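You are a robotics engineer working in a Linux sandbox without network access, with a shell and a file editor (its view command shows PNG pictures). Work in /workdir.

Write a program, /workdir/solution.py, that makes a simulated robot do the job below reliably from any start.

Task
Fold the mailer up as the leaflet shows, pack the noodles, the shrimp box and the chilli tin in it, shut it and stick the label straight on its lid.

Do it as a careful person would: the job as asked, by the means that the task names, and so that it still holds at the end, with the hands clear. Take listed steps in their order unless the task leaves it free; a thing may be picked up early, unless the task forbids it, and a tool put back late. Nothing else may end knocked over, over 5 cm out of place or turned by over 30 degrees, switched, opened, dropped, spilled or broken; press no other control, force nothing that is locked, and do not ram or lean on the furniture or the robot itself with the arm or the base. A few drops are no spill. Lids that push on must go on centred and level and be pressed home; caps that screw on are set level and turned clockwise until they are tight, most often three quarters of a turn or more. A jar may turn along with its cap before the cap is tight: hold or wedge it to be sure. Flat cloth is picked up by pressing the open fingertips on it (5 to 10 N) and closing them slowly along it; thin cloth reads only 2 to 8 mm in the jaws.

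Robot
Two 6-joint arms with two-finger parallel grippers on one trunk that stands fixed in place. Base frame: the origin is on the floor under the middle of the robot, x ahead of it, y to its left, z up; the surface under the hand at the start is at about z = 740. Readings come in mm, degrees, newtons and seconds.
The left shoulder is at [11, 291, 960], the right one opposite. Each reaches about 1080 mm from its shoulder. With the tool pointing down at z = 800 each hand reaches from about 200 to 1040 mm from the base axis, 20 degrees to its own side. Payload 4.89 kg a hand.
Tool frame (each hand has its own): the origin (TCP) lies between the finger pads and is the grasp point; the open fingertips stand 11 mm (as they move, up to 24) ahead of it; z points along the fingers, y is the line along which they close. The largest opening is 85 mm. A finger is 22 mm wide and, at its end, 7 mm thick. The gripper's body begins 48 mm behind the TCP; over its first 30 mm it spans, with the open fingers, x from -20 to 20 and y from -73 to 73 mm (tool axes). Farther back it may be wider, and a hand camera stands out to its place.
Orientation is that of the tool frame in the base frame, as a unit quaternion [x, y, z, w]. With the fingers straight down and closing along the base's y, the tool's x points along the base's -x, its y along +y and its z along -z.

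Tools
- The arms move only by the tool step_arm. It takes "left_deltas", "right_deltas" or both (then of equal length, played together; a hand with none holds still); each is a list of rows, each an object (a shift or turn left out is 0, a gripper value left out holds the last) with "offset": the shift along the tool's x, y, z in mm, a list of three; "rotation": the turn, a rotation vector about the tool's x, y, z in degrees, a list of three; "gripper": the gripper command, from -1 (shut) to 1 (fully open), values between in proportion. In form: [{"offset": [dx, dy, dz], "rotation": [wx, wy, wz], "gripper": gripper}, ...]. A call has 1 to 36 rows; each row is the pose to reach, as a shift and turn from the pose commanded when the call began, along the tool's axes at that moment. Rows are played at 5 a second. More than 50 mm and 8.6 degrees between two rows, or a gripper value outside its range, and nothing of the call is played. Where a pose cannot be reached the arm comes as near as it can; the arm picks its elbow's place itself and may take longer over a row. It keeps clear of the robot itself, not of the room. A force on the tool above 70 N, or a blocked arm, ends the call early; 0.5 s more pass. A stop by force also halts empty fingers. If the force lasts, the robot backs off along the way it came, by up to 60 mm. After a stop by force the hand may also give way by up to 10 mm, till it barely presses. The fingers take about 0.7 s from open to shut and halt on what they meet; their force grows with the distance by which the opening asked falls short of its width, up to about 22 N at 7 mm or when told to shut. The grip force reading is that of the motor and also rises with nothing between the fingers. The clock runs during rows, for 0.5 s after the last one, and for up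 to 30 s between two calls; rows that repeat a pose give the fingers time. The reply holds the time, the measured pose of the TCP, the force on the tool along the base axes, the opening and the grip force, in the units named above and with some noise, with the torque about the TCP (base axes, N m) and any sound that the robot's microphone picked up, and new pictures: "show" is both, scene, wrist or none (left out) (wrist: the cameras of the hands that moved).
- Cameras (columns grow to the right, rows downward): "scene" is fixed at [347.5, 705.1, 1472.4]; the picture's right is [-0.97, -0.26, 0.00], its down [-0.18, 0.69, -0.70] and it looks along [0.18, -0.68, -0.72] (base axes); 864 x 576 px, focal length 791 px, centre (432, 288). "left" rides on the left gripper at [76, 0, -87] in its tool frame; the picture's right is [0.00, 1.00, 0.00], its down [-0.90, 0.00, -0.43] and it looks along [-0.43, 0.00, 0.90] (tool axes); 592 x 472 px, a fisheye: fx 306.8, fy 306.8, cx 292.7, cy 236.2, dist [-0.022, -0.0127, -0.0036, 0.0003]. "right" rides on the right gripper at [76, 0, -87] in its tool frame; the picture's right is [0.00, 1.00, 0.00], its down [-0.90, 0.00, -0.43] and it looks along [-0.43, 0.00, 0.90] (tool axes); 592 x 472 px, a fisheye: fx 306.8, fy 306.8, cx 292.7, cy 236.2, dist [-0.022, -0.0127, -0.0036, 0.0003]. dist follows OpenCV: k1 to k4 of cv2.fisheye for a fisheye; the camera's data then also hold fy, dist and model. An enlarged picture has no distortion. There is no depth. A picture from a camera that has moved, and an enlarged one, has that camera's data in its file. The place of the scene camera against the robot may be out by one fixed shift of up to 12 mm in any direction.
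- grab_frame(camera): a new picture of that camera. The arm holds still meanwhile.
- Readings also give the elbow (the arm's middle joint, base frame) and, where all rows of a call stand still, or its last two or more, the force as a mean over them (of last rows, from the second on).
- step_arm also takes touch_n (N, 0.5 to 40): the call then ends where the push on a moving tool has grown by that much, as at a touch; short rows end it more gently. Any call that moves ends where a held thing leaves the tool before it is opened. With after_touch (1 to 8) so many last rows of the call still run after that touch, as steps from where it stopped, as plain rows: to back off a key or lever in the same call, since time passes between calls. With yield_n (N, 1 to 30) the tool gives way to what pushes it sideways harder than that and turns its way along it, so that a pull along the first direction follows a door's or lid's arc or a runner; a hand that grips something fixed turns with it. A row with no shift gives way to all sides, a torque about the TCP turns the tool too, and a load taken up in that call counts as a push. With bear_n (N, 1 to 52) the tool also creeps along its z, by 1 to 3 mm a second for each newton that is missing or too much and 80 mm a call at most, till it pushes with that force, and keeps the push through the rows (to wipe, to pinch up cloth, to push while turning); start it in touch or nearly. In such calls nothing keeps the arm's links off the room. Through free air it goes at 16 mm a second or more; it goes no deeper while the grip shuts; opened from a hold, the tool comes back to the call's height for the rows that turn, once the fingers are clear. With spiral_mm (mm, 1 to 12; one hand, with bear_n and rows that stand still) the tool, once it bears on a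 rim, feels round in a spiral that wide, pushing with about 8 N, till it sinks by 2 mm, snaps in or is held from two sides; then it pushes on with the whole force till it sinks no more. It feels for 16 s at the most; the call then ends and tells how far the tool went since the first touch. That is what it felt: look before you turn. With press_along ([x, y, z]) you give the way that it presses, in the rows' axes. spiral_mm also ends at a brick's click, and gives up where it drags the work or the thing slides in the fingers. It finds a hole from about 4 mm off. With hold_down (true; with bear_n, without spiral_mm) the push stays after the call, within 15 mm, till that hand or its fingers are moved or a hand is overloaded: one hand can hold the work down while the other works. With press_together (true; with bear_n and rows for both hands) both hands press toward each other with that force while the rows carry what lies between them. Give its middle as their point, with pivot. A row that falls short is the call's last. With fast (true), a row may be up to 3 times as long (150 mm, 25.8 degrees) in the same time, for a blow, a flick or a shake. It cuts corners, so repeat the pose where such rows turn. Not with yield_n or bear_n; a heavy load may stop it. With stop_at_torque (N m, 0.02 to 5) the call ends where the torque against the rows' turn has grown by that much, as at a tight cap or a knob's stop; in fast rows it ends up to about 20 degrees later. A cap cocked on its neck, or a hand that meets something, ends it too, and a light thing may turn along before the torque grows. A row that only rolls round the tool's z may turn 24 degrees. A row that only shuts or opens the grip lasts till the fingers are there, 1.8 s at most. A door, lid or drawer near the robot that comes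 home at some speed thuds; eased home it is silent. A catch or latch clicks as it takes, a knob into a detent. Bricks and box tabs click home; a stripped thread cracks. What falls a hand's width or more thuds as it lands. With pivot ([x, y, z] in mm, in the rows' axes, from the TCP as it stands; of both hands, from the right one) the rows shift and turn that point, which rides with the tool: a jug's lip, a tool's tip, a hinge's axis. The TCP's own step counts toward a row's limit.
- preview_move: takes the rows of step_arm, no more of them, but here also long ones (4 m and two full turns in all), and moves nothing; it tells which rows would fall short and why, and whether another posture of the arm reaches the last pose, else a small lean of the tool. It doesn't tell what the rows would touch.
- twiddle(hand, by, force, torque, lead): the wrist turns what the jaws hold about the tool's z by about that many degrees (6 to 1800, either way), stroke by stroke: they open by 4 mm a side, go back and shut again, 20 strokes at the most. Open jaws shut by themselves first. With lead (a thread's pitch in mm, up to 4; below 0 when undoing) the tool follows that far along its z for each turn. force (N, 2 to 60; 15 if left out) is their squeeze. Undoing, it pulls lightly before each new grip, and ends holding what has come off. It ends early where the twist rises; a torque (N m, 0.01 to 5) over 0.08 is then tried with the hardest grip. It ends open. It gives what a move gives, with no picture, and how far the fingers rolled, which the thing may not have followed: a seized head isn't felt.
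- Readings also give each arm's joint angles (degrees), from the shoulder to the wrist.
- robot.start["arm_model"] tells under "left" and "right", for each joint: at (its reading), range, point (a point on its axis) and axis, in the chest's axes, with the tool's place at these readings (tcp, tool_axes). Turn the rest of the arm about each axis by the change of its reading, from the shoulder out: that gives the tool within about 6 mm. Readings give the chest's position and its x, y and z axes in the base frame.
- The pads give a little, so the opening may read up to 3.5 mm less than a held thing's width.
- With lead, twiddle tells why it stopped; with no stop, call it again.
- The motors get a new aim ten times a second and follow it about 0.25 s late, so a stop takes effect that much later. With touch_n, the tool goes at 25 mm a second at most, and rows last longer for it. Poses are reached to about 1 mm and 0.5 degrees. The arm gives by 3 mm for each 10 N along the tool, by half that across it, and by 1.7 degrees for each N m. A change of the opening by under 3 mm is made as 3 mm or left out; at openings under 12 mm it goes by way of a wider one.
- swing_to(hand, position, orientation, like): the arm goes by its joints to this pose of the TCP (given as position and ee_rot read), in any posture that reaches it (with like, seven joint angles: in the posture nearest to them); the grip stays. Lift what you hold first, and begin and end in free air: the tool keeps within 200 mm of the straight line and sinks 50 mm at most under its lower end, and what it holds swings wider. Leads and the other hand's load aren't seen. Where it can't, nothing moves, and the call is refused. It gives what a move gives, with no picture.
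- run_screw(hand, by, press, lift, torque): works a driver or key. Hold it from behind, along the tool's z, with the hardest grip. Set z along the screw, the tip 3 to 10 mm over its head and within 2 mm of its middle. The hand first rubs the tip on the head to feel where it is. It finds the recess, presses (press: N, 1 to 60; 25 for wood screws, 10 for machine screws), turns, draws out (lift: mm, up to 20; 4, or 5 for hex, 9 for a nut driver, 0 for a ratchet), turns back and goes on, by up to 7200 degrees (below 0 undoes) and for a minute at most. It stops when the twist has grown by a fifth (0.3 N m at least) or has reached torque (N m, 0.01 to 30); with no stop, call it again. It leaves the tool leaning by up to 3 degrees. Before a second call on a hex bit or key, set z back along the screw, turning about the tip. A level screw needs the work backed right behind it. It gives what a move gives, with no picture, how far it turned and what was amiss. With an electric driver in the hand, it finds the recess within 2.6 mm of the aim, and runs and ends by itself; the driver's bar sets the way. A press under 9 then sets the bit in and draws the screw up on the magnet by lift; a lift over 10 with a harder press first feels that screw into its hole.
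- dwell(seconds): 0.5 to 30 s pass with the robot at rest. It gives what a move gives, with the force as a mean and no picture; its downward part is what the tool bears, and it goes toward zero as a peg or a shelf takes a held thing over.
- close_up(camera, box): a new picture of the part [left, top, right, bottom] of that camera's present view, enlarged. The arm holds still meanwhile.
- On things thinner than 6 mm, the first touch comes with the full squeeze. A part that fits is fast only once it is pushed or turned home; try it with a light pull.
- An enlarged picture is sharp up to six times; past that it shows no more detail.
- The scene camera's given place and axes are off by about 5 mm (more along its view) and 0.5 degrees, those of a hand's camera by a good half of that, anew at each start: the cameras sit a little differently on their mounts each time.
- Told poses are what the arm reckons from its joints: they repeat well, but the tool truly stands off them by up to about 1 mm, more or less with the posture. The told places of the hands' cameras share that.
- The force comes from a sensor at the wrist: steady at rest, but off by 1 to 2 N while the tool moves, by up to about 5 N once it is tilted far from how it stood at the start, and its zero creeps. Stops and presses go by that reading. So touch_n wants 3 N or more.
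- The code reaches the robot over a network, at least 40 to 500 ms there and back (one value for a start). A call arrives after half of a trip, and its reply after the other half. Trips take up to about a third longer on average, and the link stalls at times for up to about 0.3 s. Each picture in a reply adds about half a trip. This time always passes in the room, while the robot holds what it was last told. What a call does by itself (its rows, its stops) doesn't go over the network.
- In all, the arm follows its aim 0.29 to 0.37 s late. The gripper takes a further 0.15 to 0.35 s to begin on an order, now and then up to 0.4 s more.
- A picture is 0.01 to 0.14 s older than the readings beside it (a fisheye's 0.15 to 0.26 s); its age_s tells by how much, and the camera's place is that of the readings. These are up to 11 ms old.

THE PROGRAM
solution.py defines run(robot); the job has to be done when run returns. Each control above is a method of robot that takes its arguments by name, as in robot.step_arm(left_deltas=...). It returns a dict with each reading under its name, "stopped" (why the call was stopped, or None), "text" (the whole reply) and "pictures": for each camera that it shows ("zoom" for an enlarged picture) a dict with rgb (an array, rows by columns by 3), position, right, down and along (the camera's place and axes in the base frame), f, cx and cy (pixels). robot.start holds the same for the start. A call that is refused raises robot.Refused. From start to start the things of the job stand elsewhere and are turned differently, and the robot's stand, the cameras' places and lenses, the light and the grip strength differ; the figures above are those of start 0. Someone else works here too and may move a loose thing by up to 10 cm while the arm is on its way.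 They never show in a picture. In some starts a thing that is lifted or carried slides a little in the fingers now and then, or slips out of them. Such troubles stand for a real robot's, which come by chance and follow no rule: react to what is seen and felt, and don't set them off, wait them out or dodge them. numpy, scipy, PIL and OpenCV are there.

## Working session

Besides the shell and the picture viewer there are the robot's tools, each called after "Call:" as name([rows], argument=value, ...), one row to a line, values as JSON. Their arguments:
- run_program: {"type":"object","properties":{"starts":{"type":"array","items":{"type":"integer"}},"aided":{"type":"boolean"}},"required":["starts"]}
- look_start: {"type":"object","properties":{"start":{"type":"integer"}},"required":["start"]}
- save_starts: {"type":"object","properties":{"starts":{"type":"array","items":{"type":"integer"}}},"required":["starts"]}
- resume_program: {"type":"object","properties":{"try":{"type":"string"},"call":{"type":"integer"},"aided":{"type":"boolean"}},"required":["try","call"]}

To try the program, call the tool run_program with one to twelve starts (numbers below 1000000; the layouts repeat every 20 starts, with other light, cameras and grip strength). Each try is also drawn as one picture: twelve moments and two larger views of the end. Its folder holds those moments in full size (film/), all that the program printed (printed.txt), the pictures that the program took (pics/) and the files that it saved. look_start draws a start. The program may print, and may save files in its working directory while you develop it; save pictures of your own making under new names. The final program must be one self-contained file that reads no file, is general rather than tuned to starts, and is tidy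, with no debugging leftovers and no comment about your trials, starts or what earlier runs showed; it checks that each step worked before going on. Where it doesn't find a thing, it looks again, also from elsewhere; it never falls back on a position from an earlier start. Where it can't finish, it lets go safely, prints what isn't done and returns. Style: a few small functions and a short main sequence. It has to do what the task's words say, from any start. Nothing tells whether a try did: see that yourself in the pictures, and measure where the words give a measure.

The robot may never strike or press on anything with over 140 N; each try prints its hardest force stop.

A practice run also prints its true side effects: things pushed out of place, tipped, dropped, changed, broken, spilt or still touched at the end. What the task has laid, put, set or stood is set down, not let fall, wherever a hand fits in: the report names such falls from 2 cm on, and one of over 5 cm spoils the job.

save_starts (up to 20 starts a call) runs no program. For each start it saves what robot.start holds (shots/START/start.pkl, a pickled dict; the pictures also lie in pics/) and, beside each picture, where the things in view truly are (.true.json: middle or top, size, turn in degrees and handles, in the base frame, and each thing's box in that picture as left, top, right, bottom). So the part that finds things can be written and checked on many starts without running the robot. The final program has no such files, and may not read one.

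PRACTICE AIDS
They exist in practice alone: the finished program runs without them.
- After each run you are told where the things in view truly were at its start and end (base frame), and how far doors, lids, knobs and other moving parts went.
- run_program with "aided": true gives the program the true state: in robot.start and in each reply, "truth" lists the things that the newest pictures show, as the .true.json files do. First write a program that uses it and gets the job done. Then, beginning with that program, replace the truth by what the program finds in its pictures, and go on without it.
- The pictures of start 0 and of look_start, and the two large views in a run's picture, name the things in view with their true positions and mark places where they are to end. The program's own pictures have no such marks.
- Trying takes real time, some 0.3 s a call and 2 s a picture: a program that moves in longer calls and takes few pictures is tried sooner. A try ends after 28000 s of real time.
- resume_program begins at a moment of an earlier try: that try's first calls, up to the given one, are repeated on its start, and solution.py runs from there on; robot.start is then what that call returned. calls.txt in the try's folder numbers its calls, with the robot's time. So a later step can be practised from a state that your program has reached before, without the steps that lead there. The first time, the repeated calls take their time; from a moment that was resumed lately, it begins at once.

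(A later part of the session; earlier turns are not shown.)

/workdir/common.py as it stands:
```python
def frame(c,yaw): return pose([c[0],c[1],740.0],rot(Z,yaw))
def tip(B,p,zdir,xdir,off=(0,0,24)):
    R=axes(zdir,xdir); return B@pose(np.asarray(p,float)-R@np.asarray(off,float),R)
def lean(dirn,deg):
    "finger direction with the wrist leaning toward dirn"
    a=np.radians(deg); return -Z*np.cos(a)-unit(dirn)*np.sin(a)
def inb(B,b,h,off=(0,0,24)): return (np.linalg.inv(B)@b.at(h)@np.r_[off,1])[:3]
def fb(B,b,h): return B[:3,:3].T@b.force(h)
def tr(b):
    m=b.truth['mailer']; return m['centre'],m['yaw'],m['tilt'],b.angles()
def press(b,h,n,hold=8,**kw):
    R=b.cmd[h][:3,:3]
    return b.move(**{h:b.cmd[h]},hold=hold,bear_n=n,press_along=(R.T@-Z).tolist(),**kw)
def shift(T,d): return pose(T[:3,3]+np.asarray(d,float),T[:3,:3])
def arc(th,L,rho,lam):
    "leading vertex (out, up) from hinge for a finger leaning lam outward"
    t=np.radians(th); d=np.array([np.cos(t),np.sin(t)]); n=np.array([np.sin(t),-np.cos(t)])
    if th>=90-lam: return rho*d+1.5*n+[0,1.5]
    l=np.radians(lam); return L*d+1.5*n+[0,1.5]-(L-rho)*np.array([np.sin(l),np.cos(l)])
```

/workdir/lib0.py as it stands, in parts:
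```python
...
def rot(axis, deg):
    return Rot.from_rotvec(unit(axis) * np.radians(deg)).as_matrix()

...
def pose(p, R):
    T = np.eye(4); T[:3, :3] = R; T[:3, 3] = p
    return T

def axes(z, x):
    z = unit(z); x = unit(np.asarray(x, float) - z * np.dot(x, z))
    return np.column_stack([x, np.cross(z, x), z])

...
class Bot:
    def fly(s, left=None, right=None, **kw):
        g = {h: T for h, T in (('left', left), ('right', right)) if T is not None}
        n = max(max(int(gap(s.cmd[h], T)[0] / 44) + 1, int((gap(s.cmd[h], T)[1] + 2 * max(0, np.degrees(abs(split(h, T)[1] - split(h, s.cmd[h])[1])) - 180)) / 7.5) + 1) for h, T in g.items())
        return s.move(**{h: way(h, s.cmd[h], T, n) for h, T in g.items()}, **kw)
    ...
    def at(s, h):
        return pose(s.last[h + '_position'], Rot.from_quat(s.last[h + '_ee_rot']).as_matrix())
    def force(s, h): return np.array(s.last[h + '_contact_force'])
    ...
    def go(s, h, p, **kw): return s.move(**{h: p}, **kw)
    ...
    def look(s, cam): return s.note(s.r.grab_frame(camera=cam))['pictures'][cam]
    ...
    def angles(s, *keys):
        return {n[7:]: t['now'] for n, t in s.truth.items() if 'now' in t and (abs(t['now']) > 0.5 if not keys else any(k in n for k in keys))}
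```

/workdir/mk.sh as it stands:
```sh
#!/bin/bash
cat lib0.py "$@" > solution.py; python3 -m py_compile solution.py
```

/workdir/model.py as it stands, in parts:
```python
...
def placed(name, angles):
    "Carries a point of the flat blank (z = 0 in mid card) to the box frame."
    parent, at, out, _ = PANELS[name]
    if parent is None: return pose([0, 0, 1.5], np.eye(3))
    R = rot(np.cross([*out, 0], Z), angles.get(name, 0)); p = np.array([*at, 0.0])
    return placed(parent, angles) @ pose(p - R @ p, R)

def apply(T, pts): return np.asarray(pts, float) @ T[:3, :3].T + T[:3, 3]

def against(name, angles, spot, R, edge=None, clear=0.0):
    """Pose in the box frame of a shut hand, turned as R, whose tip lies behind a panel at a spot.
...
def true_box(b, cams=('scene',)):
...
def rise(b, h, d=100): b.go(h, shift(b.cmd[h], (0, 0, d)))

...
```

View /workdir/tmp/lay.png

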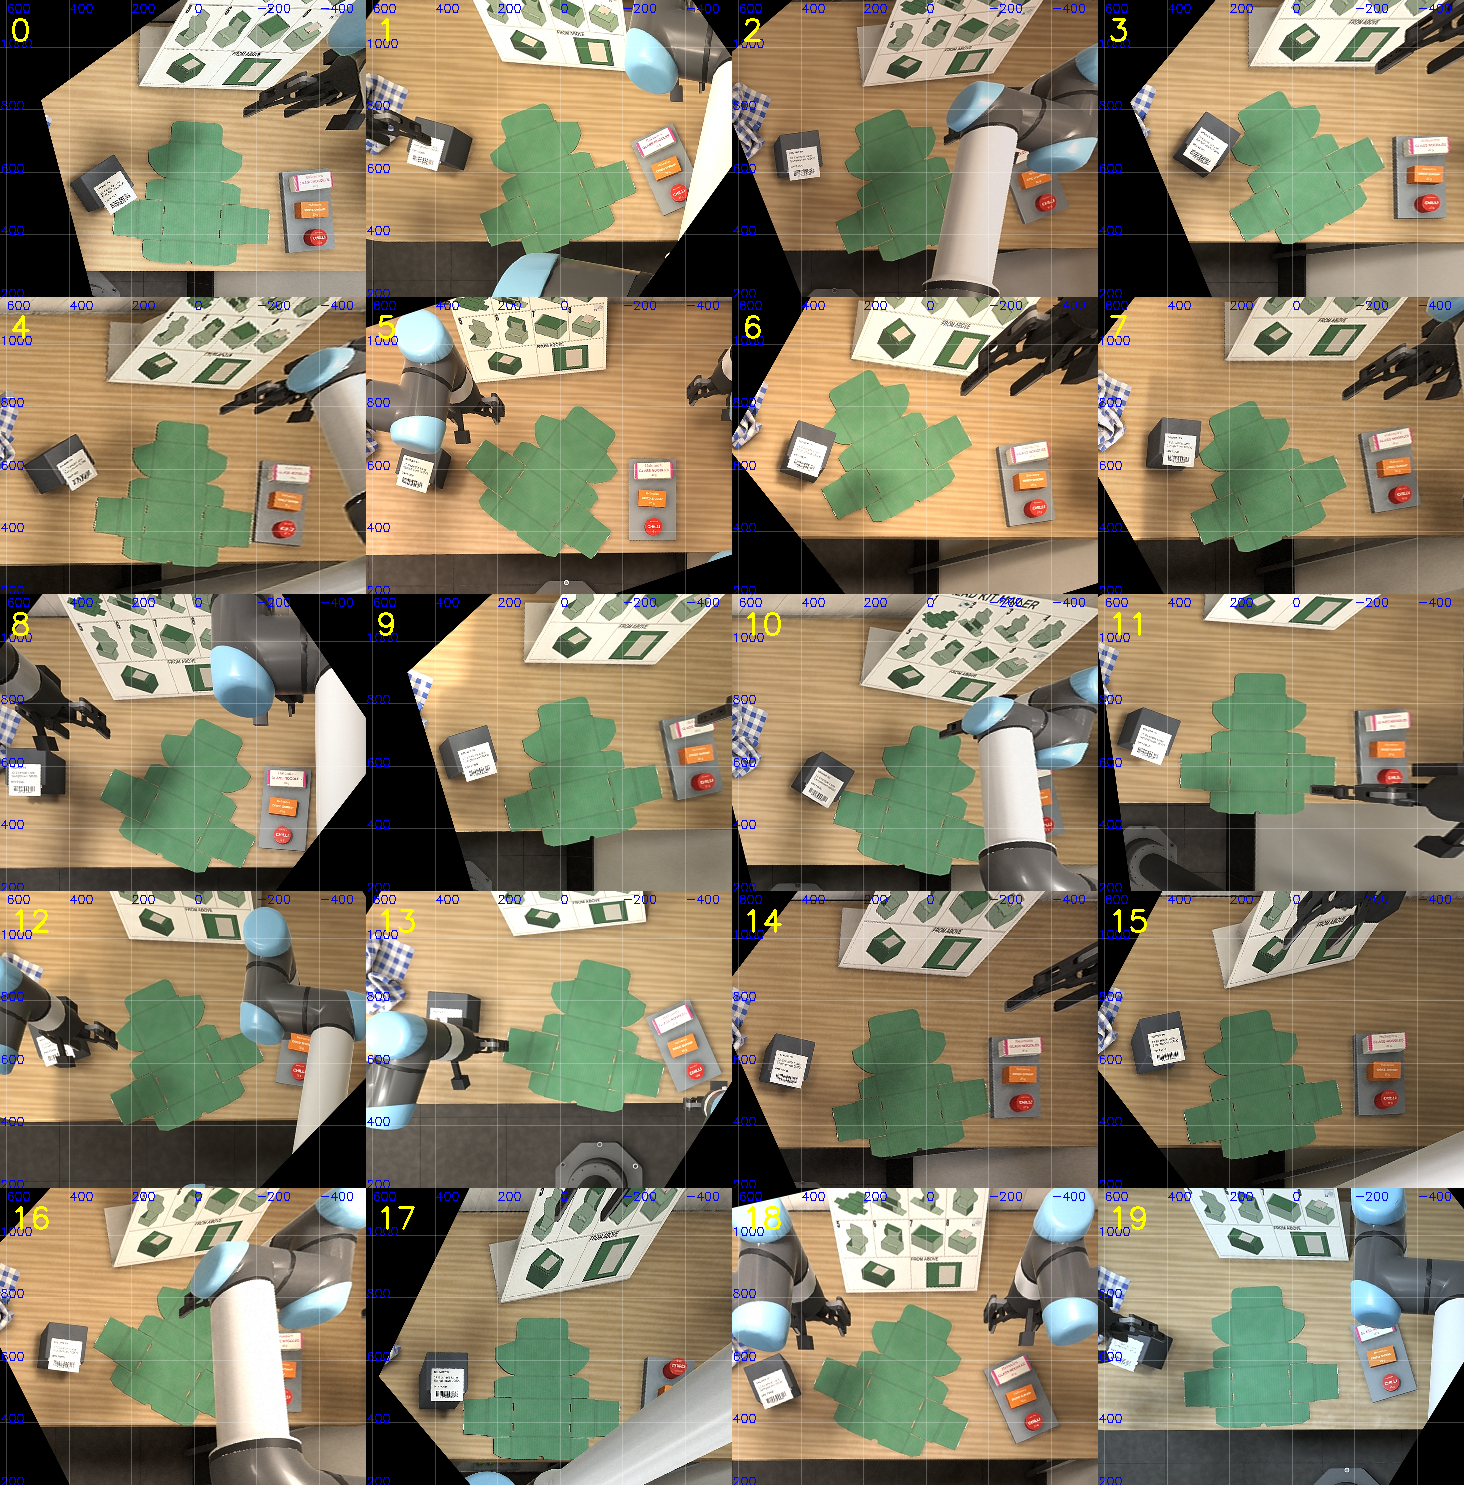

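```bash
cd /workdir && cat > clr.py <<'E'
"offline clearance: gripper point cloud against panels"
import numpy as np
from matplotlib.path import Path
def boxpts(x,y,z,d=5):
    g=[np.linspace(a,b,max(2,int(abs(b-a)/d)+2)) for a,b in (x,y,z)]
    P=np.stack(np.meshgrid(*g,indexing='ij'),-1); m=np.zeros(P.shape[:3],bool); m[[0,-1]]=m[:,[0,-1]]=m[:,:,[0,-1]]=True
    return P[m]
def hand(g=0):
    tz=np.interp(g,[0,20,40,60,85],[24,24,23,19,11]); parts={}
    two=lambda P:np.vstack([P,P*[1,-1,1]])
    parts['tip']=two(np.vstack([boxpts((-11,11),(g/2,g/2+6.5),(tz-37,tz),3),boxpts((-7,7),(g/2+6.5,g/2+12.5),(tz-37,tz-6),3)]))
    L=[]
    for z in np.arange(tz-37,-100,-4):
        yo=np.interp(-z,[37-tz,46-tz,62,80,100],[g/2+14,g/2+28,62+g*.13,58,38]); yi=np.interp(-z,[37-tz,48],[g/2,0]); xw=np.interp(-z,[37-tz,46-tz,78,100],[11,20,20,37])
        L.append(boxpts((-xw,xw),(yi,yo),(z,z+.1)))
    parts['link']=two(np.vstack(L))
    a=np.linspace(0,2*np.pi,36)
    parts['body']=np.vstack([np.c_[r*np.cos(a),r*np.sin(a),np.full(36,z)] for z in range(-100,-300,-8) for r in [38 if z>-170 else 58]])
    parts['cam']=np.vstack([boxpts((62,98),(-21,21),(-116,-82)),boxpts((30,70),(-12,12),(-140,-110))])
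    parts['box']=boxpts((-56,-32),(-20,20),(-122,-82))
    return parts
def seg(P,poly):
    A=np.array(poly,float); B=np.roll(A,-1,0); d=B-A
    t=np.clip(((P[:,None]-A)*d).sum(-1)/(d*d).sum(-1),0,1)
    D=np.linalg.norm(P[:,None]-A-t[...,None]*d,axis=-1).min(1)
    return np.where(Path(A).contains_points(P),0,D)
def check(ns,T,angles,g=0,lim=8,skip=(),other=None):
    out=[]
    for pn,P in hand(g).items():
        W=ns['apply'](T,P)
        if W[:,2].min()<lim+3 : out.append((pn,'floor',round(W[:,2].min(),0)))
        for n in ns['PANELS']:
            if n=='base' or (pn=='tip' and n in skip): continue
            Q=ns['apply'](np.linalg.inv(ns['placed'](n,angles)),W); Q=Q[np.abs(Q[:,2])<lim+2]
            if len(Q):
                d=np.hypot(seg(Q[:,:2],ns['PANELS'][n][3]),Q[:,2]).min()-1.5
                if d<lim: out.append((pn,n,round(d,0)))
        if other is not None:
            from scipy.spatial import cKDTree
            d=cKDTree(ns['apply'](other[0],np.vstack(list(hand(other[1]).values())))).query(W)[0].min()
            if d<30: out.append((pn,'OTHER',round(d,0)))
    return ' '.join(f'{a}/{b}:{int(c)}' for a,b,c in out)
def load(*files):
    ns={}
    for f in ('lib0.py','common.py','model.py')+files: exec(open('/workdir/'+f).read(),ns)
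    return ns
E
python3 -c "import matplotlib; print(matplotlib.__version__)"
```

```text
Traceback (most recent call last):
  File "<string>", line 1, in <module>
    import matplotlib; print(matplotlib.__version__)
    ^^^^^^^^^^^^^^^^^
ModuleNotFoundError: No module named 'matplotlib'
```

```bash
cd /workdir && python3 - <<'E'
s=open('clr.py').read()
s=s.replace("from matplotlib.path import Path\n","")
s=s.replace("    return np.where(Path(A).contains_points(P),0,D)","    inside=(((A[:,1]>P[:,None,1])!=(B[:,1]>P[:,None,1]))&(P[:,None,0]<d[:,0]*(P[:,None,1]-A[:,1])/(d[:,1]+1e-12)+A[:,0])).sum(1)%2==1\n    return np.where(inside,0,D)")
open('clr.py','w').write(s)
E
cat > ears.py <<'E'
def tilted(du, dv, camera):
    "A hand whose wrist leans by these angles toward u and v."
    return axes([-np.tan(np.radians(du)), -np.tan(np.radians(dv)), -1], camera)

def side_name(s): return 'left' if s > 0 else 'right'

def ear_pose(s, e, walls, t, clear=0.0):
    name = f"{side_name(s)} {'back' if e > 0 else 'front'} ear"
    if e > 0: R = tilted(np.interp(t, [0, 40, 120], [10, 0, -30]), s * np.interp(t, [0, 90, 160], [42, 42, 25]), s * Y)
    else: R = tilted(np.interp(t, [0, 90, 160], [-12, 0, 12]), s * np.interp(t, [0, 90, 160], [30, 30, 15]), s * Y)
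    r = np.interp(t, [0, 90, 160], [43, 43, 42]); h = np.interp(t, [0, 90], [26, 24])
    return name, against(name, {**walls, name: t}, (e * (61.3 + h), s * (95 + r)), R, clear=clear)
E
python3 - <<'E'
import clr, numpy as np
ns=clr.load('ears.py'); globals().update(ns)
W={'front wall':88,'back wall':80}
P=placed('front wall',W); R=axes(rot(P[:3,2],-25)@P[:3,0],Y); print(R[:,2]); G=pose(apply(P,[-134.5+32,50,0])-24*R[:,2],R)
print(clr.check(ns,G,W,3,skip=['front wall']))
for e in (-1,1):
  for t in list(range(-20,161,20))+[168]:
    n,T=ear_pose(-1,e,W,t)
    print(e,t,apply(T,[0,0,24]),clr.check(ns,T,{**W,n:t},skip=[n],other=(G,3)))
  W[n]=95
E
```

```text
[ 0.  -0.4 -0.9]
link/front wall:0 link/left front ear:7
-1 -20 [ -91.5 -130.1   26.5] link/right front ear:2
-1 0 [ -75.5 -138.    27. ] link/right front ear:6
-1 20 [ -59.6 -139.8   27.1] 
-1 40 [ -43.9 -135.8   27.2] 
-1 60 [ -31.4 -127.7   27.2] 
-1 80 [ -21.9 -114.3   27.1] 
-1 100 [-17.8 -99.5  27. ] 
-1 120 [-18.7 -85.1  27. ] link/right front ear:6
-1 140 [-25.3 -70.7  26.8] link/right front ear:2
-1 160 [-35.9 -59.9  26.4] link/front wall:4 link/right front ear:3
-1 168 [-41.3 -56.5  26.2] link/front wall:0 link/right front ear:0
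1 -20 [  92.7 -130.8   22.4] link/right back ear:1
1 0 [  79.6 -138.    24.7] link/right back ear:4
1 20 [  64.4 -140.3   26.9] link/right back ear:7
1 40 [  48.  -136.1   29.3] 
1 60 [  35.2 -127.6   31.1] 
1 80 [  25.7 -113.5   32.4] 
1 100 [ 22.1 -97.8  32.8] 
1 120 [ 24.1 -82.7  32.4] tip/right front ear:3 link/right front ear:-1
1 140 [ 31.7 -68.5  31.1] link/front wall:-1 link/right front ear:-1
1 160 [ 44.7 -58.   28.8] link/right front ear:-1
1 168 [ 50.3 -55.3  27.8] tip/back wall:6 link/right front ear:-1
```

```bash
cd /workdir && cat > ears.py <<'E'
def tilted(du, dv, camera=-X):
    "A hand whose wrist leans by these angles toward u and v."
    return axes([-np.tan(np.radians(du)), -np.tan(np.radians(dv)), -1], camera)

def side_name(s): return 'left' if s > 0 else 'right'

def ear_pose(s, e, walls, t, clear=0.0):
    name = f"{side_name(s)} {'back' if e > 0 else 'front'} ear"
    if e > 0: R = tilted(np.interp(t, [0, 30, 60, 150], [12, 8, 0, -14]), s * np.interp(t, [0, 40, 90, 130], [52, 50, 15, 5]))
    else: R = tilted(np.interp(t, [0, 90, 160], [-14, 0, 12]), s * np.interp(t, [0, 90, 130], [15, 15, 5]))
    h = np.interp(t, [0, 90], [26, 26])
    return name, against(name, {**walls, name: t}, (e * (61.3 + h), s * (95 + 42)), R, clear=clear)
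E
python3 - <<'E'
import clr, numpy as np
ns=clr.load('ears.py'); globals().update(ns)
W={'front wall':88,'back wall':80}
P=placed('front wall',W); R=axes(rot(P[:3,2],-25)@P[:3,0],Y); G=pose(apply(P,[-134.5+28,50,0])-24*R[:,2],R)
for e in (-1,1):
  for t in list(range(-20,161,20))+[168]:
    n,T=ear_pose(-1,e,W,t)
    print(e,t,apply(T,[0,0,24]),clr.check(ns,T,{**W,n:t},skip=[n],other=(G,3)))
  W[n]=95
E
```

```text
-1 -20 [ -89.7 -129.7   26.5] link/right front ear:5
-1 0 [ -74.5 -137.    27.1] link/right front ear:6
-1 20 [ -60.8 -139.2   27.5] link/right front ear:4
-1 40 [ -45.7 -136.    28.1] link/right front ear:5
-1 60 [ -32.7 -127.8   28.5] link/right front ear:6
-1 80 [ -23.1 -114.9   28.9] link/right front ear:4
-1 100 [ -18.6 -100.6   29. ] link/right front ear:1
-1 120 [-18.7 -86.5  29. ] link/right front ear:2
-1 140 [-24.6 -71.7  28.8] link/right front ear:4
-1 160 [-35.  -60.2  28.4] 
-1 168 [-40.5 -56.7  28.2] link/right front ear:7
1 -20 [  91.7 -130.1   22.5] link/right back ear:2
1 0 [  78.9 -137.    24.8] link/right back ear:5
1 20 [  64.3 -139.1   27.4] 
1 40 [  48.9 -135.4   30.1] 
1 60 [  35.8 -126.2   32.4] 
1 80 [  27.1 -114.2   33.9] box/right lid wing:6
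1 100 [  22.9 -100.1   34.7] link/right back ear:6
1 120 [ 23.4 -85.6  34.6] link/right back ear:7
1 140 [ 29.2 -71.3  33.6] 
1 160 [ 39.6 -60.   31.7] 
1 168 [ 45.1 -56.5  30.8] 
```

```bash
cd /workdir && cat >> ears.py <<'E'

def front_grip(h, v, angle, tilt=25):
    s = 1 if h == 'left' else -1
    P = placed('front wall', {'front wall': angle})
    R = axes(rot(P[:3, 2], -s * tilt) @ P[:3, 0], s * Y)
    return pose(apply(P, [-134.5 + 27, v, 0]) - 24 * R[:, 2], R)

def pinch(b, h, G, opening=36):
    b.fly(**{h: shift(G, -70 * G[:3, 2])}, grip=opening)
    b.go(h, G, step=25)
    b.go(h, G, grip=0, hold=3)
    print('pinch', b.last[h + '_grip_width'], b.force(h))

def fold_ear(b, B, s, e, walls, a0, top=168):
    h = side_name(s); at = lambda t, c=0: B @ ear_pose(s, e, walls, t, c)[1]
    S = at(min(a0, 0), 8)
    b.fly(**{h: shift(S, -90 * S[:3, 2] + 30 * Z)}, grip=0)
    b.go(h, [shift(S, -60 * S[:3, 2]), S], step=30)
    for ts in (np.arange(min(a0, 0), 91, 10), np.arange(100, 151, 10), [160], [top]):
        b.go(h, [at(t) for t in ts], hold=2); print(ts[-1], fb(B, b, 'right'), fb(B, b, 'left')); b.look('scene'); print(b.angles())
    b.go(h, [at(t, (top - t) / 10) for t in np.arange(top - 15, 104, -15)])
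    rise(b, h, 90)
E
cat > exp.py <<'E'
def run(robot):
    b=Bot(robot)
    B=true_box(b,('left','right','scene')); A=b.angles()
    G=B@front_grip('left',50,A['front wall']); pinch(b,'left',G)
    b.go('left',shift(B@front_grip('left',50,88),-1.5*Z),step=3,hold=2); print(b.force('left'))
    W={'front wall':88,'back wall':A['back wall']}
    fold_ear(b,B,-1,-1,W,A['right front ear'])
    fold_ear(b,B,-1,1,W,A['right back ear'])
    true_box(b,('left','right','scene'))
E
./mk.sh common.py model.py ears.py exp.py
```

```text
(no output)
```

Call:
resume_program(try="017_start0", call=69, aided=true)

```text
start 0: the program crashed; ended at 136 s after 3 calls; force stops 0; side effects: none; picture: runs/018_start0/film.png
truly, at the start (base frame, mm): mailer middle [443.0, -2.0, 741.0], turned -93.0 degrees; noodles middle [568.0, -365.0, 758.0], turned -83.0 degrees; mailer inside top [447.0, -2.0, 743.0], turned -93.0 degrees; shrimp box middle [480.0, -368.0, 758.0], turned -88.0 degrees; chilli tin middle [393.0, -381.0, 758.0], turned -85.0 degrees; label middle [519.0, 289.0, 815.0], turned -57.0 degrees; mailer left lid wing middle [644.0, 101.0, 741.0], turned to 0.0 degrees (shut 90.0, open 0.0); mailer lid middle [637.0, -14.0, 741.0], turned to -0.0 degrees (shut 90.0, open 0.0); mailer tuck flap middle [730.0, -19.0, 741.0], turned to -0.0 degrees (shut 90.0, open 0.0); mailer left back ear middle [547.0, 115.0, 741.0], turned to 0.0 degrees (shut 90.0, open 0.0); mailer back wall middle [541.0, -8.0, 741.0], turned to -0.0 degrees (shut 90.0, open 0.0); mailer right lid wing middle [630.0, -128.0, 741.0], turned to 0.0 degrees (shut 90.0, open 0.0); goods board middle [480.0, -373.0, 745.0], turned -85.0 degrees; mailer right back ear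 middle [532.0, -130.0, 741.0], turned to 0.0 degrees (shut 90.0, open 0.0); mailer left outer wall middle [451.0, 133.0, 741.0], turned to 0.0 degrees (shut 90.0, open 0.0); mailer left wall top middle [453.0, 172.0, 741.0], turned to 0.0 degrees (shut 90.0, open 0.0)
truly, at the end (base frame, mm): mailer middle [407.0, -4.0, 741.0], turned -92.0 degrees; noodles middle [568.0, -365.0, 758.0], turned -83.0 degrees; mailer inside top [411.0, -4.0, 743.0], turned -92.0 degrees; shrimp box middle [480.0, -368.0, 758.0], turned -88.0 degrees; chilli tin middle [393.0, -381.0, 758.0], turned -85.0 degrees; label middle [519.0, 289.0, 815.0], turned -57.0 degrees; mailer lid middle [489.0, -6.0, 873.0], turned to 1.0 degrees (shut 90.0, open 0.0); mailer tuck flap middle [502.0, -7.0, 965.0], turned to 0.6 degrees (shut 90.0, open 0.0); mailer left lid wing middle [493.0, 108.0, 873.0], turned to 0.2 degrees (shut 90.0, open 0.0); mailer right inner wall middle [400.0, -218.0, 742.0], turned to 0.2 degrees (shut 90.0, open 0.0); mailer right lid wing middle [485.0, -121.0, 873.0], turned to 0.0 degrees (shut 90.0, open 0.0); mailer right wall top middle [402.0, -179.0, 742.0], turned to -0.2 degrees (shut 90.0, open 0.0); mailer right back ear middle [473.0, -128.0, 776.0], turned to -5.1 degrees (shut 90.0, open 0.0); mailer right outer wall middle [403.0, -139.0, 742.0], turned to 0.0 degrees (shut 90.0, open 0.0); mailer back wall middle [475.0, -6.0, 778.0], turned to 80.7 degrees (shut 90.0, open 0.0); mailer right front ear middle [329.0, -123.0, 775.0], turned to -17.2 degrees (shut 90.0, open 0.0)
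truly, parts that move: mailer left lid wing turns from 90 (shut) to 0 (open) degrees: 0 at the start, 0 to 0.2 on the way, 0.2 at the end; mailer lid turns from 90 (shut) to 0 (open) degrees: -0 at the start, -0.2 to 9.4 on the way, 1 at the end; mailer tuck flap turns from 90 (shut) to 0 (open) degrees: -0 at the start, -0 to 0.6 on the way, 0.6 at the end; mailer left back ear turns from 90 (shut) to 0 (open) degrees: 0 at the start, -16.8 to 0.1 on the way, -5.1 at the end; mailer back wall turns from 90 (shut) to 0 (open) degrees: -0 at the start, -0 to 144.3 on the way, 80.7 at the end; mailer right lid wing turns from 90 (shut) to 0 (open) degrees: 0 at the start, 0 to 0 on the way, 0 at the end; mailer right back ear turns from 90 (shut) to 0 (open) degrees: 0 at the start, -16.8 to 0 on the way, -5.1 at the end; mailer left outer wall turns from 90 (shut) to 0 (open) degrees: 0 at the start, 0 to 0.6 on the way, 0.5 at the end
box [407.3  -3.9] -1.8 tilt 0 {'lid': 1.0, 'tuck flap': 0.6, 'right back ear': -5.1, 'back wall': 80.7, 'right front ear': -17.2}
Traceback (most recent call last):
  File "solution.py", line 258, in run
    G=B@front_grip('left',50,A['front wall']); pinch(b,'left',G)
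                             ~^^^^^^^^^^^^^^
KeyError: 'front wall'
```

```bash
cd /workdir && sed -i "s/A=b.angles()/A={'front wall':81.7,**b.angles()}/" exp.py && ./mk.sh common.py model.py ears.py exp.py
```

```text
(no output)
```

Call:
resume_program(try="017_start0", call=69, aided=true)

```text
start 0: the program ran to its end; ended at 191 s after 35 calls; force stops 0; side effects: kit box lid is still touched; kit box left side is still touched; kit box left inner is still touched; picture: runs/019_start0/film.png
truly, at the start (base frame, mm): mailer middle [443.0, -2.0, 741.0], turned -93.0 degrees; noodles middle [568.0, -365.0, 758.0], turned -83.0 degrees; mailer inside top [447.0, -2.0, 743.0], turned -93.0 degrees; shrimp box middle [480.0, -368.0, 758.0], turned -88.0 degrees; chilli tin middle [393.0, -381.0, 758.0], turned -85.0 degrees; label middle [519.0, 289.0, 815.0], turned -57.0 degrees; mailer left lid wing middle [644.0, 101.0, 741.0], turned to 0.0 degrees (shut 90.0, open 0.0); mailer lid middle [637.0, -14.0, 741.0], turned to -0.0 degrees (shut 90.0, open 0.0); mailer tuck flap middle [730.0, -19.0, 741.0], turned to -0.0 degrees (shut 90.0, open 0.0); mailer left back ear middle [547.0, 115.0, 741.0], turned to 0.0 degrees (shut 90.0, open 0.0); mailer back wall middle [541.0, -8.0, 741.0], turned to -0.0 degrees (shut 90.0, open 0.0); mailer right lid wing middle [630.0, -128.0, 741.0], turned to 0.0 degrees (shut 90.0, open 0.0); goods board middle [480.0, -373.0, 745.0], turned -85.0 degrees; mailer right back ear middle [532.0, -130.0, 741.0], turned to 0.0 degrees (shut 90.0, open 0.0); mailer left outer wall middle [451.0, 133.0, 741.0], turned to 0.0 degrees (shut 90.0, open 0.0); mailer left wall top middle [453.0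, 172.0, 741.0], turned to 0.0 degrees (shut 90.0, open 0.0)
truly, at the end (base frame, mm): mailer middle [329.0, -28.0, 743.0], turned -25.0 degrees; noodles middle [568.0, -365.0, 758.0], turned -83.0 degrees; mailer inside top [331.0, -24.0, 744.0], turned -25.0 degrees; shrimp box middle [480.0, -368.0, 758.0], turned -88.0 degrees; chilli tin middle [393.0, -381.0, 758.0], turned -85.0 degrees; label middle [519.0, 289.0, 815.0], turned -57.0 degrees; mailer back wall middle [355.0, 29.0, 780.0], turned to 89.0 degrees (shut 90.0, open 0.0); mailer lid middle [353.0, 30.0, 876.0], turned to 0.0 degrees (shut 90.0, open 0.0); mailer right lid wing middle [457.0, -17.0, 879.0], turned to -1.4 degrees (shut 90.0, open 0.0); mailer left back ear middle [245.0, 83.0, 776.0], turned to -5.0 degrees (shut 90.0, open 0.0); mailer right front ear middle [408.0, -145.0, 779.0], turned to -17.2 degrees (shut 90.0, open 0.0); mailer left lid wing middle [249.0, 78.0, 874.0], turned to 0.2 degrees (shut 90.0, open 0.0); mailer right back ear middle [467.0, -21.0, 781.0], turned to -5.0 degrees (shut 90.0, open 0.0); mailer right outer wall middle [452.0, -85.0, 745.0], turned to -0.5 degrees (shut 90.0, open 0.0); mailer front wall middle [301.0, -86.0, 778.0], turned to 85.2 degrees (shut 90.0, open 0.0); mailer left outer wall middle [207.0, 29.0, 738.0], turned to -2.8 degrees (shut 90.0, open 0.0)
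truly, parts that move: mailer left lid wing turns from 90 (shut) to 0 (open) degrees: 0 at the start, 0 to 0.2 on the way, 0.2 at the end; mailer lid turns from 90 (shut) to 0 (open) degrees: -0 at the start, -1 to 1.7 on the way, 0 at the end; mailer tuck flap turns from 90 (shut) to 0 (open) degrees: -0 at the start, -0 to 0.6 on the way, 0.6 at the end; mailer left back ear turns from 90 (shut) to 0 (open) degrees: 0 at the start, -5.1 to 0 on the way, -5 at the end; mailer back wall turns from 90 (shut) to 0 (open) degrees: -0 at the start, -0 to 117.6 on the way, 89 at the end; mailer right lid wing turns from 90 (shut) to 0 (open) degrees: 0 at the start, -3 to 0 on the way, -1.4 at the end; mailer right back ear turns from 90 (shut) to 0 (open) degrees: 0 at the start, -5.1 to 0 on the way, -5 at the end; mailer left outer wall turns from 90 (shut) to 0 (open) degrees: 0 at the start, -2.8 to 0 on the way, -2.8 at the end
box [407.3  -3.9] -1.8 tilt 0 {'lid': 1.0, 'tuck flap': 0.6, 'right back ear': -5.1, 'back wall': 80.7, 'right front ear': -17.2}
pinch 0.0 [-0.6  1.2 -0.6]
[-0.1  0.4 -0.7]
82.8 [-0.9 -0.8  0.1] [ 0.1  0.7 -0.1]
{'tuck flap': 0.6, 'right lid wing': -2.4, 'right back ear': -5.0, 'back wall': 101.6, 'right front ear': -17.2, 'left back ear': -5.0, 'front wall': 81.7}
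150 [-0.1 -0.3  0. ] [-0.3  0.7 -0.2]
{'lid': -1.0, 'tuck flap': 0.6, 'right lid wing': -1.4, 'right back ear': -5.0, 'back wall': 92.1, 'right outer wall': -0.6, 'right front ear': -17.2, 'left back ear': -5.0, 'front wall': 86.9}
160 [ 0.  -0.5  0. ] [-0.1  1.5 -0.8]
{'lid': -1.0, 'tuck flap': 0.6, 'right lid wing': -1.4, 'right back ear': -5.0, 'back wall': 91.2, 'right outer wall': -0.6, 'right front ear': -17.2, 'left back ear': -5.0, 'front wall': 86.9}
168 [ 0.  -0.1 -0.5] [-0.6  0.9 -0.3]
{'lid': -0.9, 'tuck flap': 0.6, 'right lid wing': -1.4, 'right back ear': -5.0, 'back wall': 91.1, 'right outer wall': -0.6, 'right front ear': -17.2, 'left back ear': -5.0, 'front wall': 86.9, 'left outer wall': -2.3}
84.9 [-0.1 -0.5  0.2] [-0.6  0.6 -1. ]
{'tuck flap': 0.6, 'right lid wing': -1.4, 'right back ear': -5.0, 'back wall': 90.4, 'right outer wall': -0.6, 'right front ear': -17.2, 'left back ear': -5.0, 'front wall': 86.8, 'left outer wall': -2.5}
150 [-0.6 -0.6 -0.1] [-1.1  0.9 -0.7]
{'tuck flap': 0.6, 'right lid wing': -1.4, 'right back ear': -5.0, 'back wall': 89.8, 'right outer wall': -0.6, 'right front ear': -17.2, 'left back ear': -5.0, 'front wall': 86.4, 'left outer wall': -2.5}
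160 [-1.  -0.6 -0.1] [-0.8  1.1 -0.9]
{'tuck flap': 0.6, 'right lid wing': -1.4, 'right back ear': -5.0, 'back wall': 89.4, 'right outer wall': -0.6, 'right front ear': -17.2, 'left back ear': -5.0, 'front wall': 85.4, 'left outer wall': -2.5}
168 [-2.9 -2.3  0.4] [ 1.4  3.4 -0.8]
{'tuck flap': 0.6, 'right lid wing': -3.0, 'right back ear': -5.0, 'back wall': 89.5, 'right front ear': -17.2, 'left back ear': -5.0, 'front wall': 85.4, 'left outer wall': -2.5}
box [329.2 -27.6] 65.1 tilt 1 {'back wall': 89.0, 'right lid wing': -1.4, 'left back ear': -5.0, 'right front ear': -17.2, 'right back ear': -5.0, 'front wall': 85.2, 'left outer wall': -2.8}
```

View /workdir/runs/019_start0/film.png

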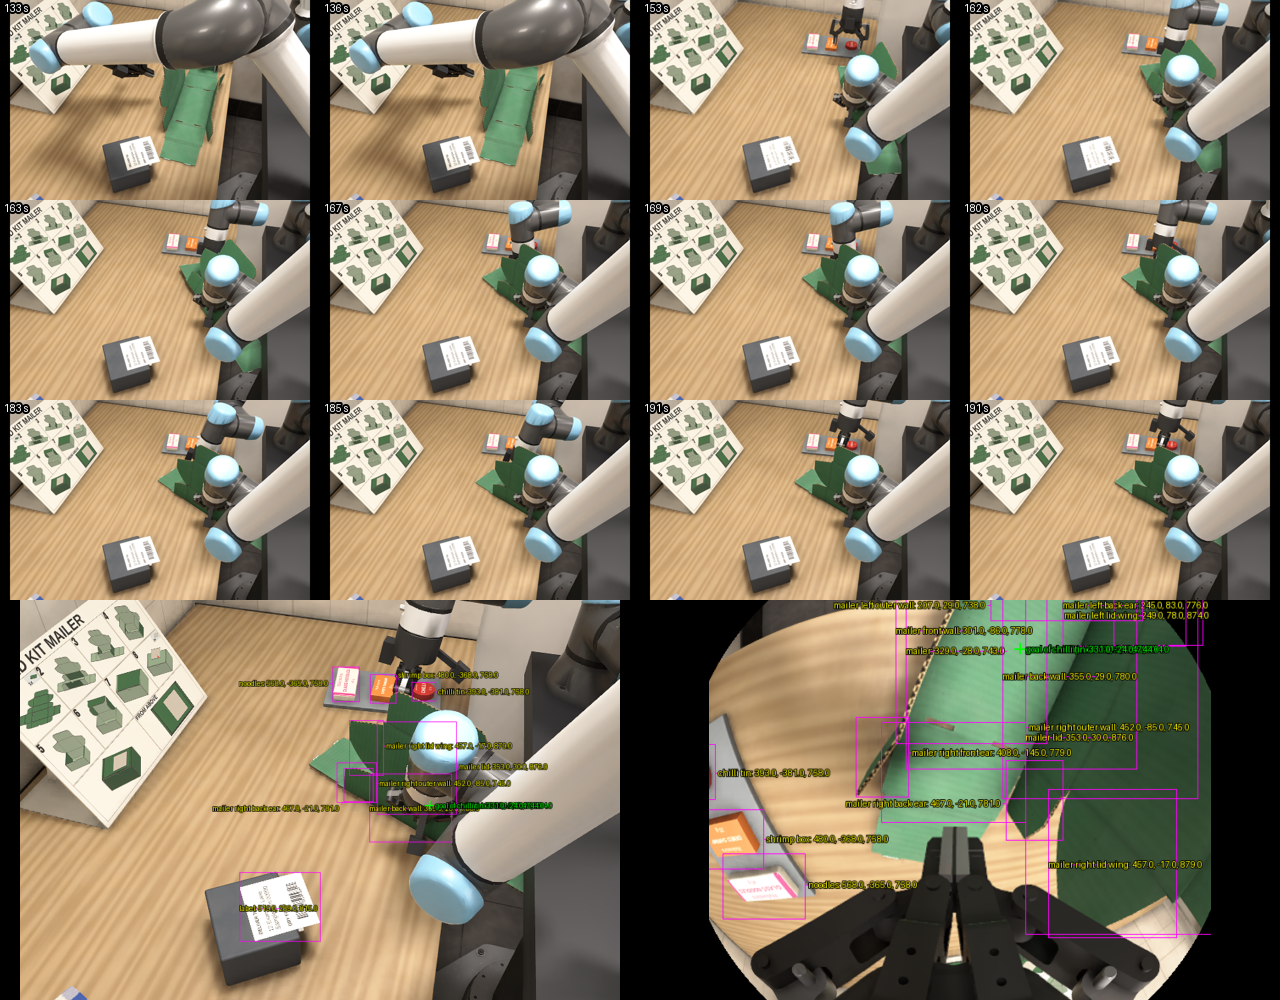

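```bash
cd /workdir && cat >> ears.py <<'E'

def high(T, z): return pose([T[0, 3], T[1, 3], max(z, T[2, 3])], T[:3, :3])

def over(b, h, T, z=1070, **kw):
    b.go(h, high(b.cmd[h], z)); b.fly(**{h: high(T, z)}, **kw); b.go(h, T)
E
sed -i "s/; pinch(b,'left',G)/; over(b,'left',shift(G,-70*G[:3,2])); pinch(b,'left',G)/" exp.py && ./mk.sh common.py model.py ears.py exp.py
```

```text
(no output)
```

Call:
resume_program(try="017_start0", call=69, aided=true)

```text
start 0: the program ran to its end; ended at 197 s after 38 calls; force stops 0; side effects: kit box front is still touched; picture: runs/020_start0/film.png
truly, at the start (base frame, mm): mailer middle [443.0, -2.0, 741.0], turned -93.0 degrees; noodles middle [568.0, -365.0, 758.0], turned -83.0 degrees; mailer inside top [447.0, -2.0, 743.0], turned -93.0 degrees; shrimp box middle [480.0, -368.0, 758.0], turned -88.0 degrees; chilli tin middle [393.0, -381.0, 758.0], turned -85.0 degrees; label middle [519.0, 289.0, 815.0], turned -57.0 degrees; mailer left lid wing middle [644.0, 101.0, 741.0], turned to 0.0 degrees (shut 90.0, open 0.0); mailer lid middle [637.0, -14.0, 741.0], turned to -0.0 degrees (shut 90.0, open 0.0); mailer tuck flap middle [730.0, -19.0, 741.0], turned to -0.0 degrees (shut 90.0, open 0.0); mailer left back ear middle [547.0, 115.0, 741.0], turned to 0.0 degrees (shut 90.0, open 0.0); mailer back wall middle [541.0, -8.0, 741.0], turned to -0.0 degrees (shut 90.0, open 0.0); mailer right lid wing middle [630.0, -128.0, 741.0], turned to 0.0 degrees (shut 90.0, open 0.0); goods board middle [480.0, -373.0, 745.0], turned -85.0 degrees; mailer right back ear middle [532.0, -130.0, 741.0], turned to 0.0 degrees (shut 90.0, open 0.0); mailer left outer wall middle [451.0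, 133.0, 741.0], turned to 0.0 degrees (shut 90.0, open 0.0); mailer left wall top middle [453.0, 172.0, 741.0], turned to 0.0 degrees (shut 90.0, open 0.0)
truly, at the end (base frame, mm): mailer middle [407.0, -3.0, 742.0], turned -92.0 degrees; noodles middle [568.0, -365.0, 758.0], turned -83.0 degrees; mailer inside top [411.0, -3.0, 743.0], turned -92.0 degrees; shrimp box middle [480.0, -368.0, 758.0], turned -88.0 degrees; chilli tin middle [393.0, -381.0, 758.0], turned -85.0 degrees; label middle [519.0, 289.0, 815.0], turned -57.0 degrees; mailer front wall middle [344.0, -1.0, 778.0], turned to 87.8 degrees (shut 90.0, open 0.0); mailer left front ear middle [340.0, 121.0, 776.0], turned to -17.2 degrees (shut 90.0, open 0.0); mailer right lid wing middle [495.0, -102.0, 874.0], turned to 69.7 degrees (shut 90.0, open 0.0); mailer right back ear middle [454.0, -101.0, 785.0], turned to 86.5 degrees (shut 90.0, open 0.0); mailer left outer wall middle [411.0, 132.0, 742.0], turned to 0.4 degrees (shut 90.0, open 0.0); mailer right front ear middle [369.0, -95.0, 778.0], turned to 92.0 degrees (shut 90.0, open 0.0); mailer lid middle [522.0, -6.0, 863.0], turned to 0.0 degrees (shut 90.0, open 0.0); mailer left wall top middle [412.0, 172.0, 742.0], turned to 0.3 degrees (shut 90.0, open 0.0); mailer right outer wall middle [403.0, -138.0, 742.0], turned to 0.0 degrees (shut 90.0, open 0.0); mailer back wall middle [483.0, -5.0, 775.0], turned to 66.3 degrees (shut 90.0, open 0.0)
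truly, parts that move: mailer left lid wing turns from 90 (shut) to 0 (open) degrees: 0 at the start, 0 to 0.2 on the way, 0.2 at the end; mailer lid turns from 90 (shut) to 0 (open) degrees: -0 at the start, -0 to 1 on the way, 0 at the end; mailer tuck flap turns from 90 (shut) to 0 (open) degrees: -0 at the start, -0 to 0.6 on the way, 0.6 at the end; mailer left back ear turns from 90 (shut) to 0 (open) degrees: 0 at the start, -5.1 to 0 on the way, -5 at the end; mailer back wall turns from 90 (shut) to 0 (open) degrees: -0 at the start, -0 to 80.7 on the way, 66.3 at the end; mailer right lid wing turns from 90 (shut) to 0 (open) degrees: 0 at the start, 0 to 123 on the way, 69.7 at the end; mailer right back ear turns from 90 (shut) to 0 (open) degrees: 0 at the start, -5.1 to 154.6 on the way, 86.5 at the end; mailer left outer wall turns from 90 (shut) to 0 (open) degrees: 0 at the start, 0 to 0.4 on the way, 0.4 at the end
box [407.3  -3.9] -1.8 tilt 0 {'lid': 1.0, 'tuck flap': 0.6, 'right back ear': -5.1, 'back wall': 80.7, 'right front ear': -17.2}
pinch 3.2 [-1.   0.3 -0.1]
[-1.3  0.7  2.2]
82.8 [-0.5 -1.  -0.4] [-1.2  1.8  3.9]
{'lid': 1.0, 'tuck flap': 0.6, 'right back ear': -5.1, 'back wall': 79.8, 'right front ear': 79.7, 'left front ear': -17.2, 'front wall': 87.6, 'left back ear': -5.1}
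150 [ 0.8 -0.4  0.8] [-1.4  1.6  2.4]
{'lid': 1.0, 'tuck flap': 0.6, 'right back ear': -5.1, 'back wall': 79.3, 'right front ear': 146.3, 'left front ear': -17.2, 'front wall': 87.8, 'left back ear': -5.1}
160 [ 0.7 -0.1 -0.2] [-1.8  1.6  2.3]
{'lid': 1.0, 'tuck flap': 0.6, 'right back ear': -5.1, 'back wall': 79.3, 'right front ear': 156.2, 'left front ear': -17.2, 'front wall': 87.8, 'left back ear': -5.1}
168 [ 0.5 -0.3 -0.2] [-1.6  1.4  2.4]
{'lid': 1.0, 'tuck flap': 0.6, 'right back ear': -5.1, 'back wall': 79.3, 'right front ear': 164.5, 'left front ear': -17.2, 'front wall': 87.9, 'left back ear': -5.1}
84.9 [-0.7 -1.9  1. ] [-0.4  2.8 -0.4]
{'lid': 1.0, 'tuck flap': 0.6, 'right lid wing': 93.4, 'right back ear': 80.1, 'back wall': 77.1, 'right front ear': 92.0, 'left front ear': -17.2, 'front wall': 87.8, 'left back ear': -5.0}
150 [-0.5 -2.6  0.5] [-0.7  3.1 -0.6]
{'tuck flap': 0.6, 'right lid wing': 119.3, 'right back ear': 139.4, 'back wall': 75.7, 'right front ear': 92.0, 'left front ear': -17.2, 'front wall': 87.8, 'left back ear': -5.0}
160 [-1.6 -1.9  0.9] [-0.6  2.5 -0.8]
{'tuck flap': 0.6, 'right lid wing': 121.6, 'right back ear': 148.3, 'back wall': 70.9, 'right front ear': 92.0, 'left front ear': -17.2, 'front wall': 87.7, 'left back ear': -5.0}
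168 [-1.7 -2.   0.2] [-0.4  2.3 -0.3]
{'tuck flap': 0.6, 'right lid wing': 122.9, 'right back ear': 154.5, 'back wall': 67.5, 'right front ear': 92.0, 'left front ear': -17.2, 'front wall': 87.7, 'left back ear': -5.0}
box [407.   -2.7] -1.7 tilt 0 {'front wall': 87.8, 'left front ear': -17.2, 'right lid wing': 69.7, 'right back ear': 86.5, 'right front ear': 92.0, 'back wall': 66.3}
```

```bash
cd /workdir && python3 - <<'E'
import clr, numpy as np
s=open('ears.py').read()
s=s.replace("np.interp(t, [0, 30, 60, 150], [12, 8, 0, -14]), s * np.interp(t, [0, 40, 90, 130], [52, 50, 15, 5])","np.interp(t, [0, 20, 70, 150], [12, 8, -20, -20]), s * np.interp(t, [0, 55, 100, 130], [52, 52, 20, 8])")
open('ears.py','w').write(s)
ns=clr.load('ears.py'); globals().update(ns)
for bw in (78,88):
  W={'front wall':88,'back wall':bw,'right front ear':92}
  G=front_grip('left',50,88)
  for t in list(range(-10,169,6)):
    n,T=ear_pose(-1,1,W,t)
    c=clr.check(ns,T,{**W,n:t},skip=[n],other=(G,3),lim=14)
    print(bw,t,apply(T,[0,0,24]),c.replace('right ',''))
E
```

```text
78 -10 [  86.1 -134.2   22.8] tip/floor:16 link/back ear:3 link/lid wing:11
78 -4 [  82.4 -136.    23.6] tip/floor:17 link/back ear:4 link/lid wing:12
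78 2 [  78.5 -137.4   24.4] link/back ear:5 link/lid wing:13
78 8 [  74.3 -138.5   25.3] link/back ear:6 link/lid wing:14
78 14 [  69.9 -139.1   26.3] link/back ear:8 link/lid wing:14
78 20 [  65.3 -139.2   27.2] link/back ear:10 link/lid wing:14
78 26 [  60.8 -138.8   28.2] link/back ear:12 link/lid wing:14
78 32 [  56.2 -137.8   29.2] link/back ear:13
78 38 [  51.7 -136.3   30.1] 
78 44 [  47.4 -134.3   31. ] 
78 50 [  43.2 -131.7   31.9] 
78 56 [  39.4 -128.7   32.7] 
78 62 [  36.  -125.3   33.5] 
78 68 [  32.9 -121.6   34.1] 
78 74 [  30.2 -117.3   34.7] 
78 80 [  28.1 -113.1   35.1] 
78 86 [  26.5 -108.7   35.5] 
78 92 [  25.3 -104.    35.7] link/back ear:13
78 98 [ 24.7 -99.1  35.9] tip/front ear:12 link/front ear:13 link/back ear:12
78 104 [ 24.3 -95.2  35.9] tip/front ear:9 link/front ear:11 link/back ear:12
78 110 [ 24.4 -91.   35.9] tip/front ear:8 link/front ear:9 link/back ear:12
78 116 [ 24.9 -86.7  35.8] tip/front ear:8 link/front ear:8 link/back ear:12
78 122 [ 26.  -82.4  35.6] tip/front ear:9 link/front ear:7 link/back ear:12
78 128 [ 27.3 -78.4  35.3] tip/front ear:10 link/front ear:7 link/back ear:12
78 134 [ 28.9 -74.5  35. ] tip/front ear:13 link/front ear:7 link/back ear:13
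78 140 [ 31.1 -70.7  34.5] link/front ear:7
78 146 [ 33.7 -67.1  34. ] link/front ear:8
78 152 [ 36.7 -63.7  33.3] link/front ear:9
78 158 [ 40.2 -60.6  32.6] link/front ear:12
78 164 [ 44.2 -57.9  31.7] tip/back wall:12
88 -10 [  82.3 -134.1   26.8] link/back ear:5 link/lid wing:14
88 -4 [  77.7 -136.    26.9] link/back ear:6 link/lid wing:14
88 2 [  73.4 -137.4   27.1] link/back ear:8
88 8 [  69.2 -138.4   27.2] link/back ear:10
88 14 [  64.7 -138.9   27.4] link/back ear:11
88 20 [  60.1 -138.9   27.6] link/back ear:13
88 26 [  55.6 -138.5   27.7] link/back ear:14
88 32 [  51.  -137.5   27.9] link/lid wing:13
88 38 [  46.5 -136.    28. ] link/lid wing:12
88 44 [  42.1 -134.    28.2] link/lid wing:13
88 50 [  38.  -131.4   28.3] 
88 56 [  34.1 -128.4   28.5] 
88 62 [  30.7 -125.2   28.6] 
88 68 [  27.6 -121.5   28.7] 
88 74 [  24.9 -117.3   28.8] 
88 80 [  22.7 -112.8   28.9] 
88 86 [  21.1 -108.6   28.9] link/back ear:14
88 92 [  19.9 -104.    29. ] tip/front ear:12 link/front ear:9 link/back ear:13
88 98 [ 19.2 -99.4  29. ] tip/front ear:8 link/front ear:5 link/back ear:10
88 104 [ 18.8 -95.7  29. ] tip/front ear:4 link/front ear:3 link/back ear:10
88 110 [ 18.7 -91.7  29. ] tip/front ear:1 link/front ear:1 link/back ear:10
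88 116 [ 19.1 -87.6  29. ] tip/front ear:0 link/front ear:1 link/back ear:9
88 122 [ 20.  -83.3  29. ] tip/front ear:1 link/front ear:-1 link/back ear:9
88 128 [ 21.4 -79.   28.9] tip/front ear:3 link/front ear:-1 link/back ear:8
88 134 [ 23.1 -75.1  28.8] tip/front ear:8 link/front ear:-1 link/back ear:9
88 140 [ 25.2 -71.2  28.8] tip/front ear:11 link/front ear:0 link/back ear:10
88 146 [ 27.8 -67.6  28.7] link/front ear:1 link/back ear:11
88 152 [ 30.8 -64.1  28.6] link/front ear:2 link/back ear:12
88 158 [ 34.3 -61.   28.5] link/front ear:5 link/back ear:13 box/lid:14 box/lid wing:14
88 164 [ 38.2 -58.2  28.3] tip/back wall:12 link/front ear:8 link/back ear:14 box/lid:10 box/lid wing:10
```

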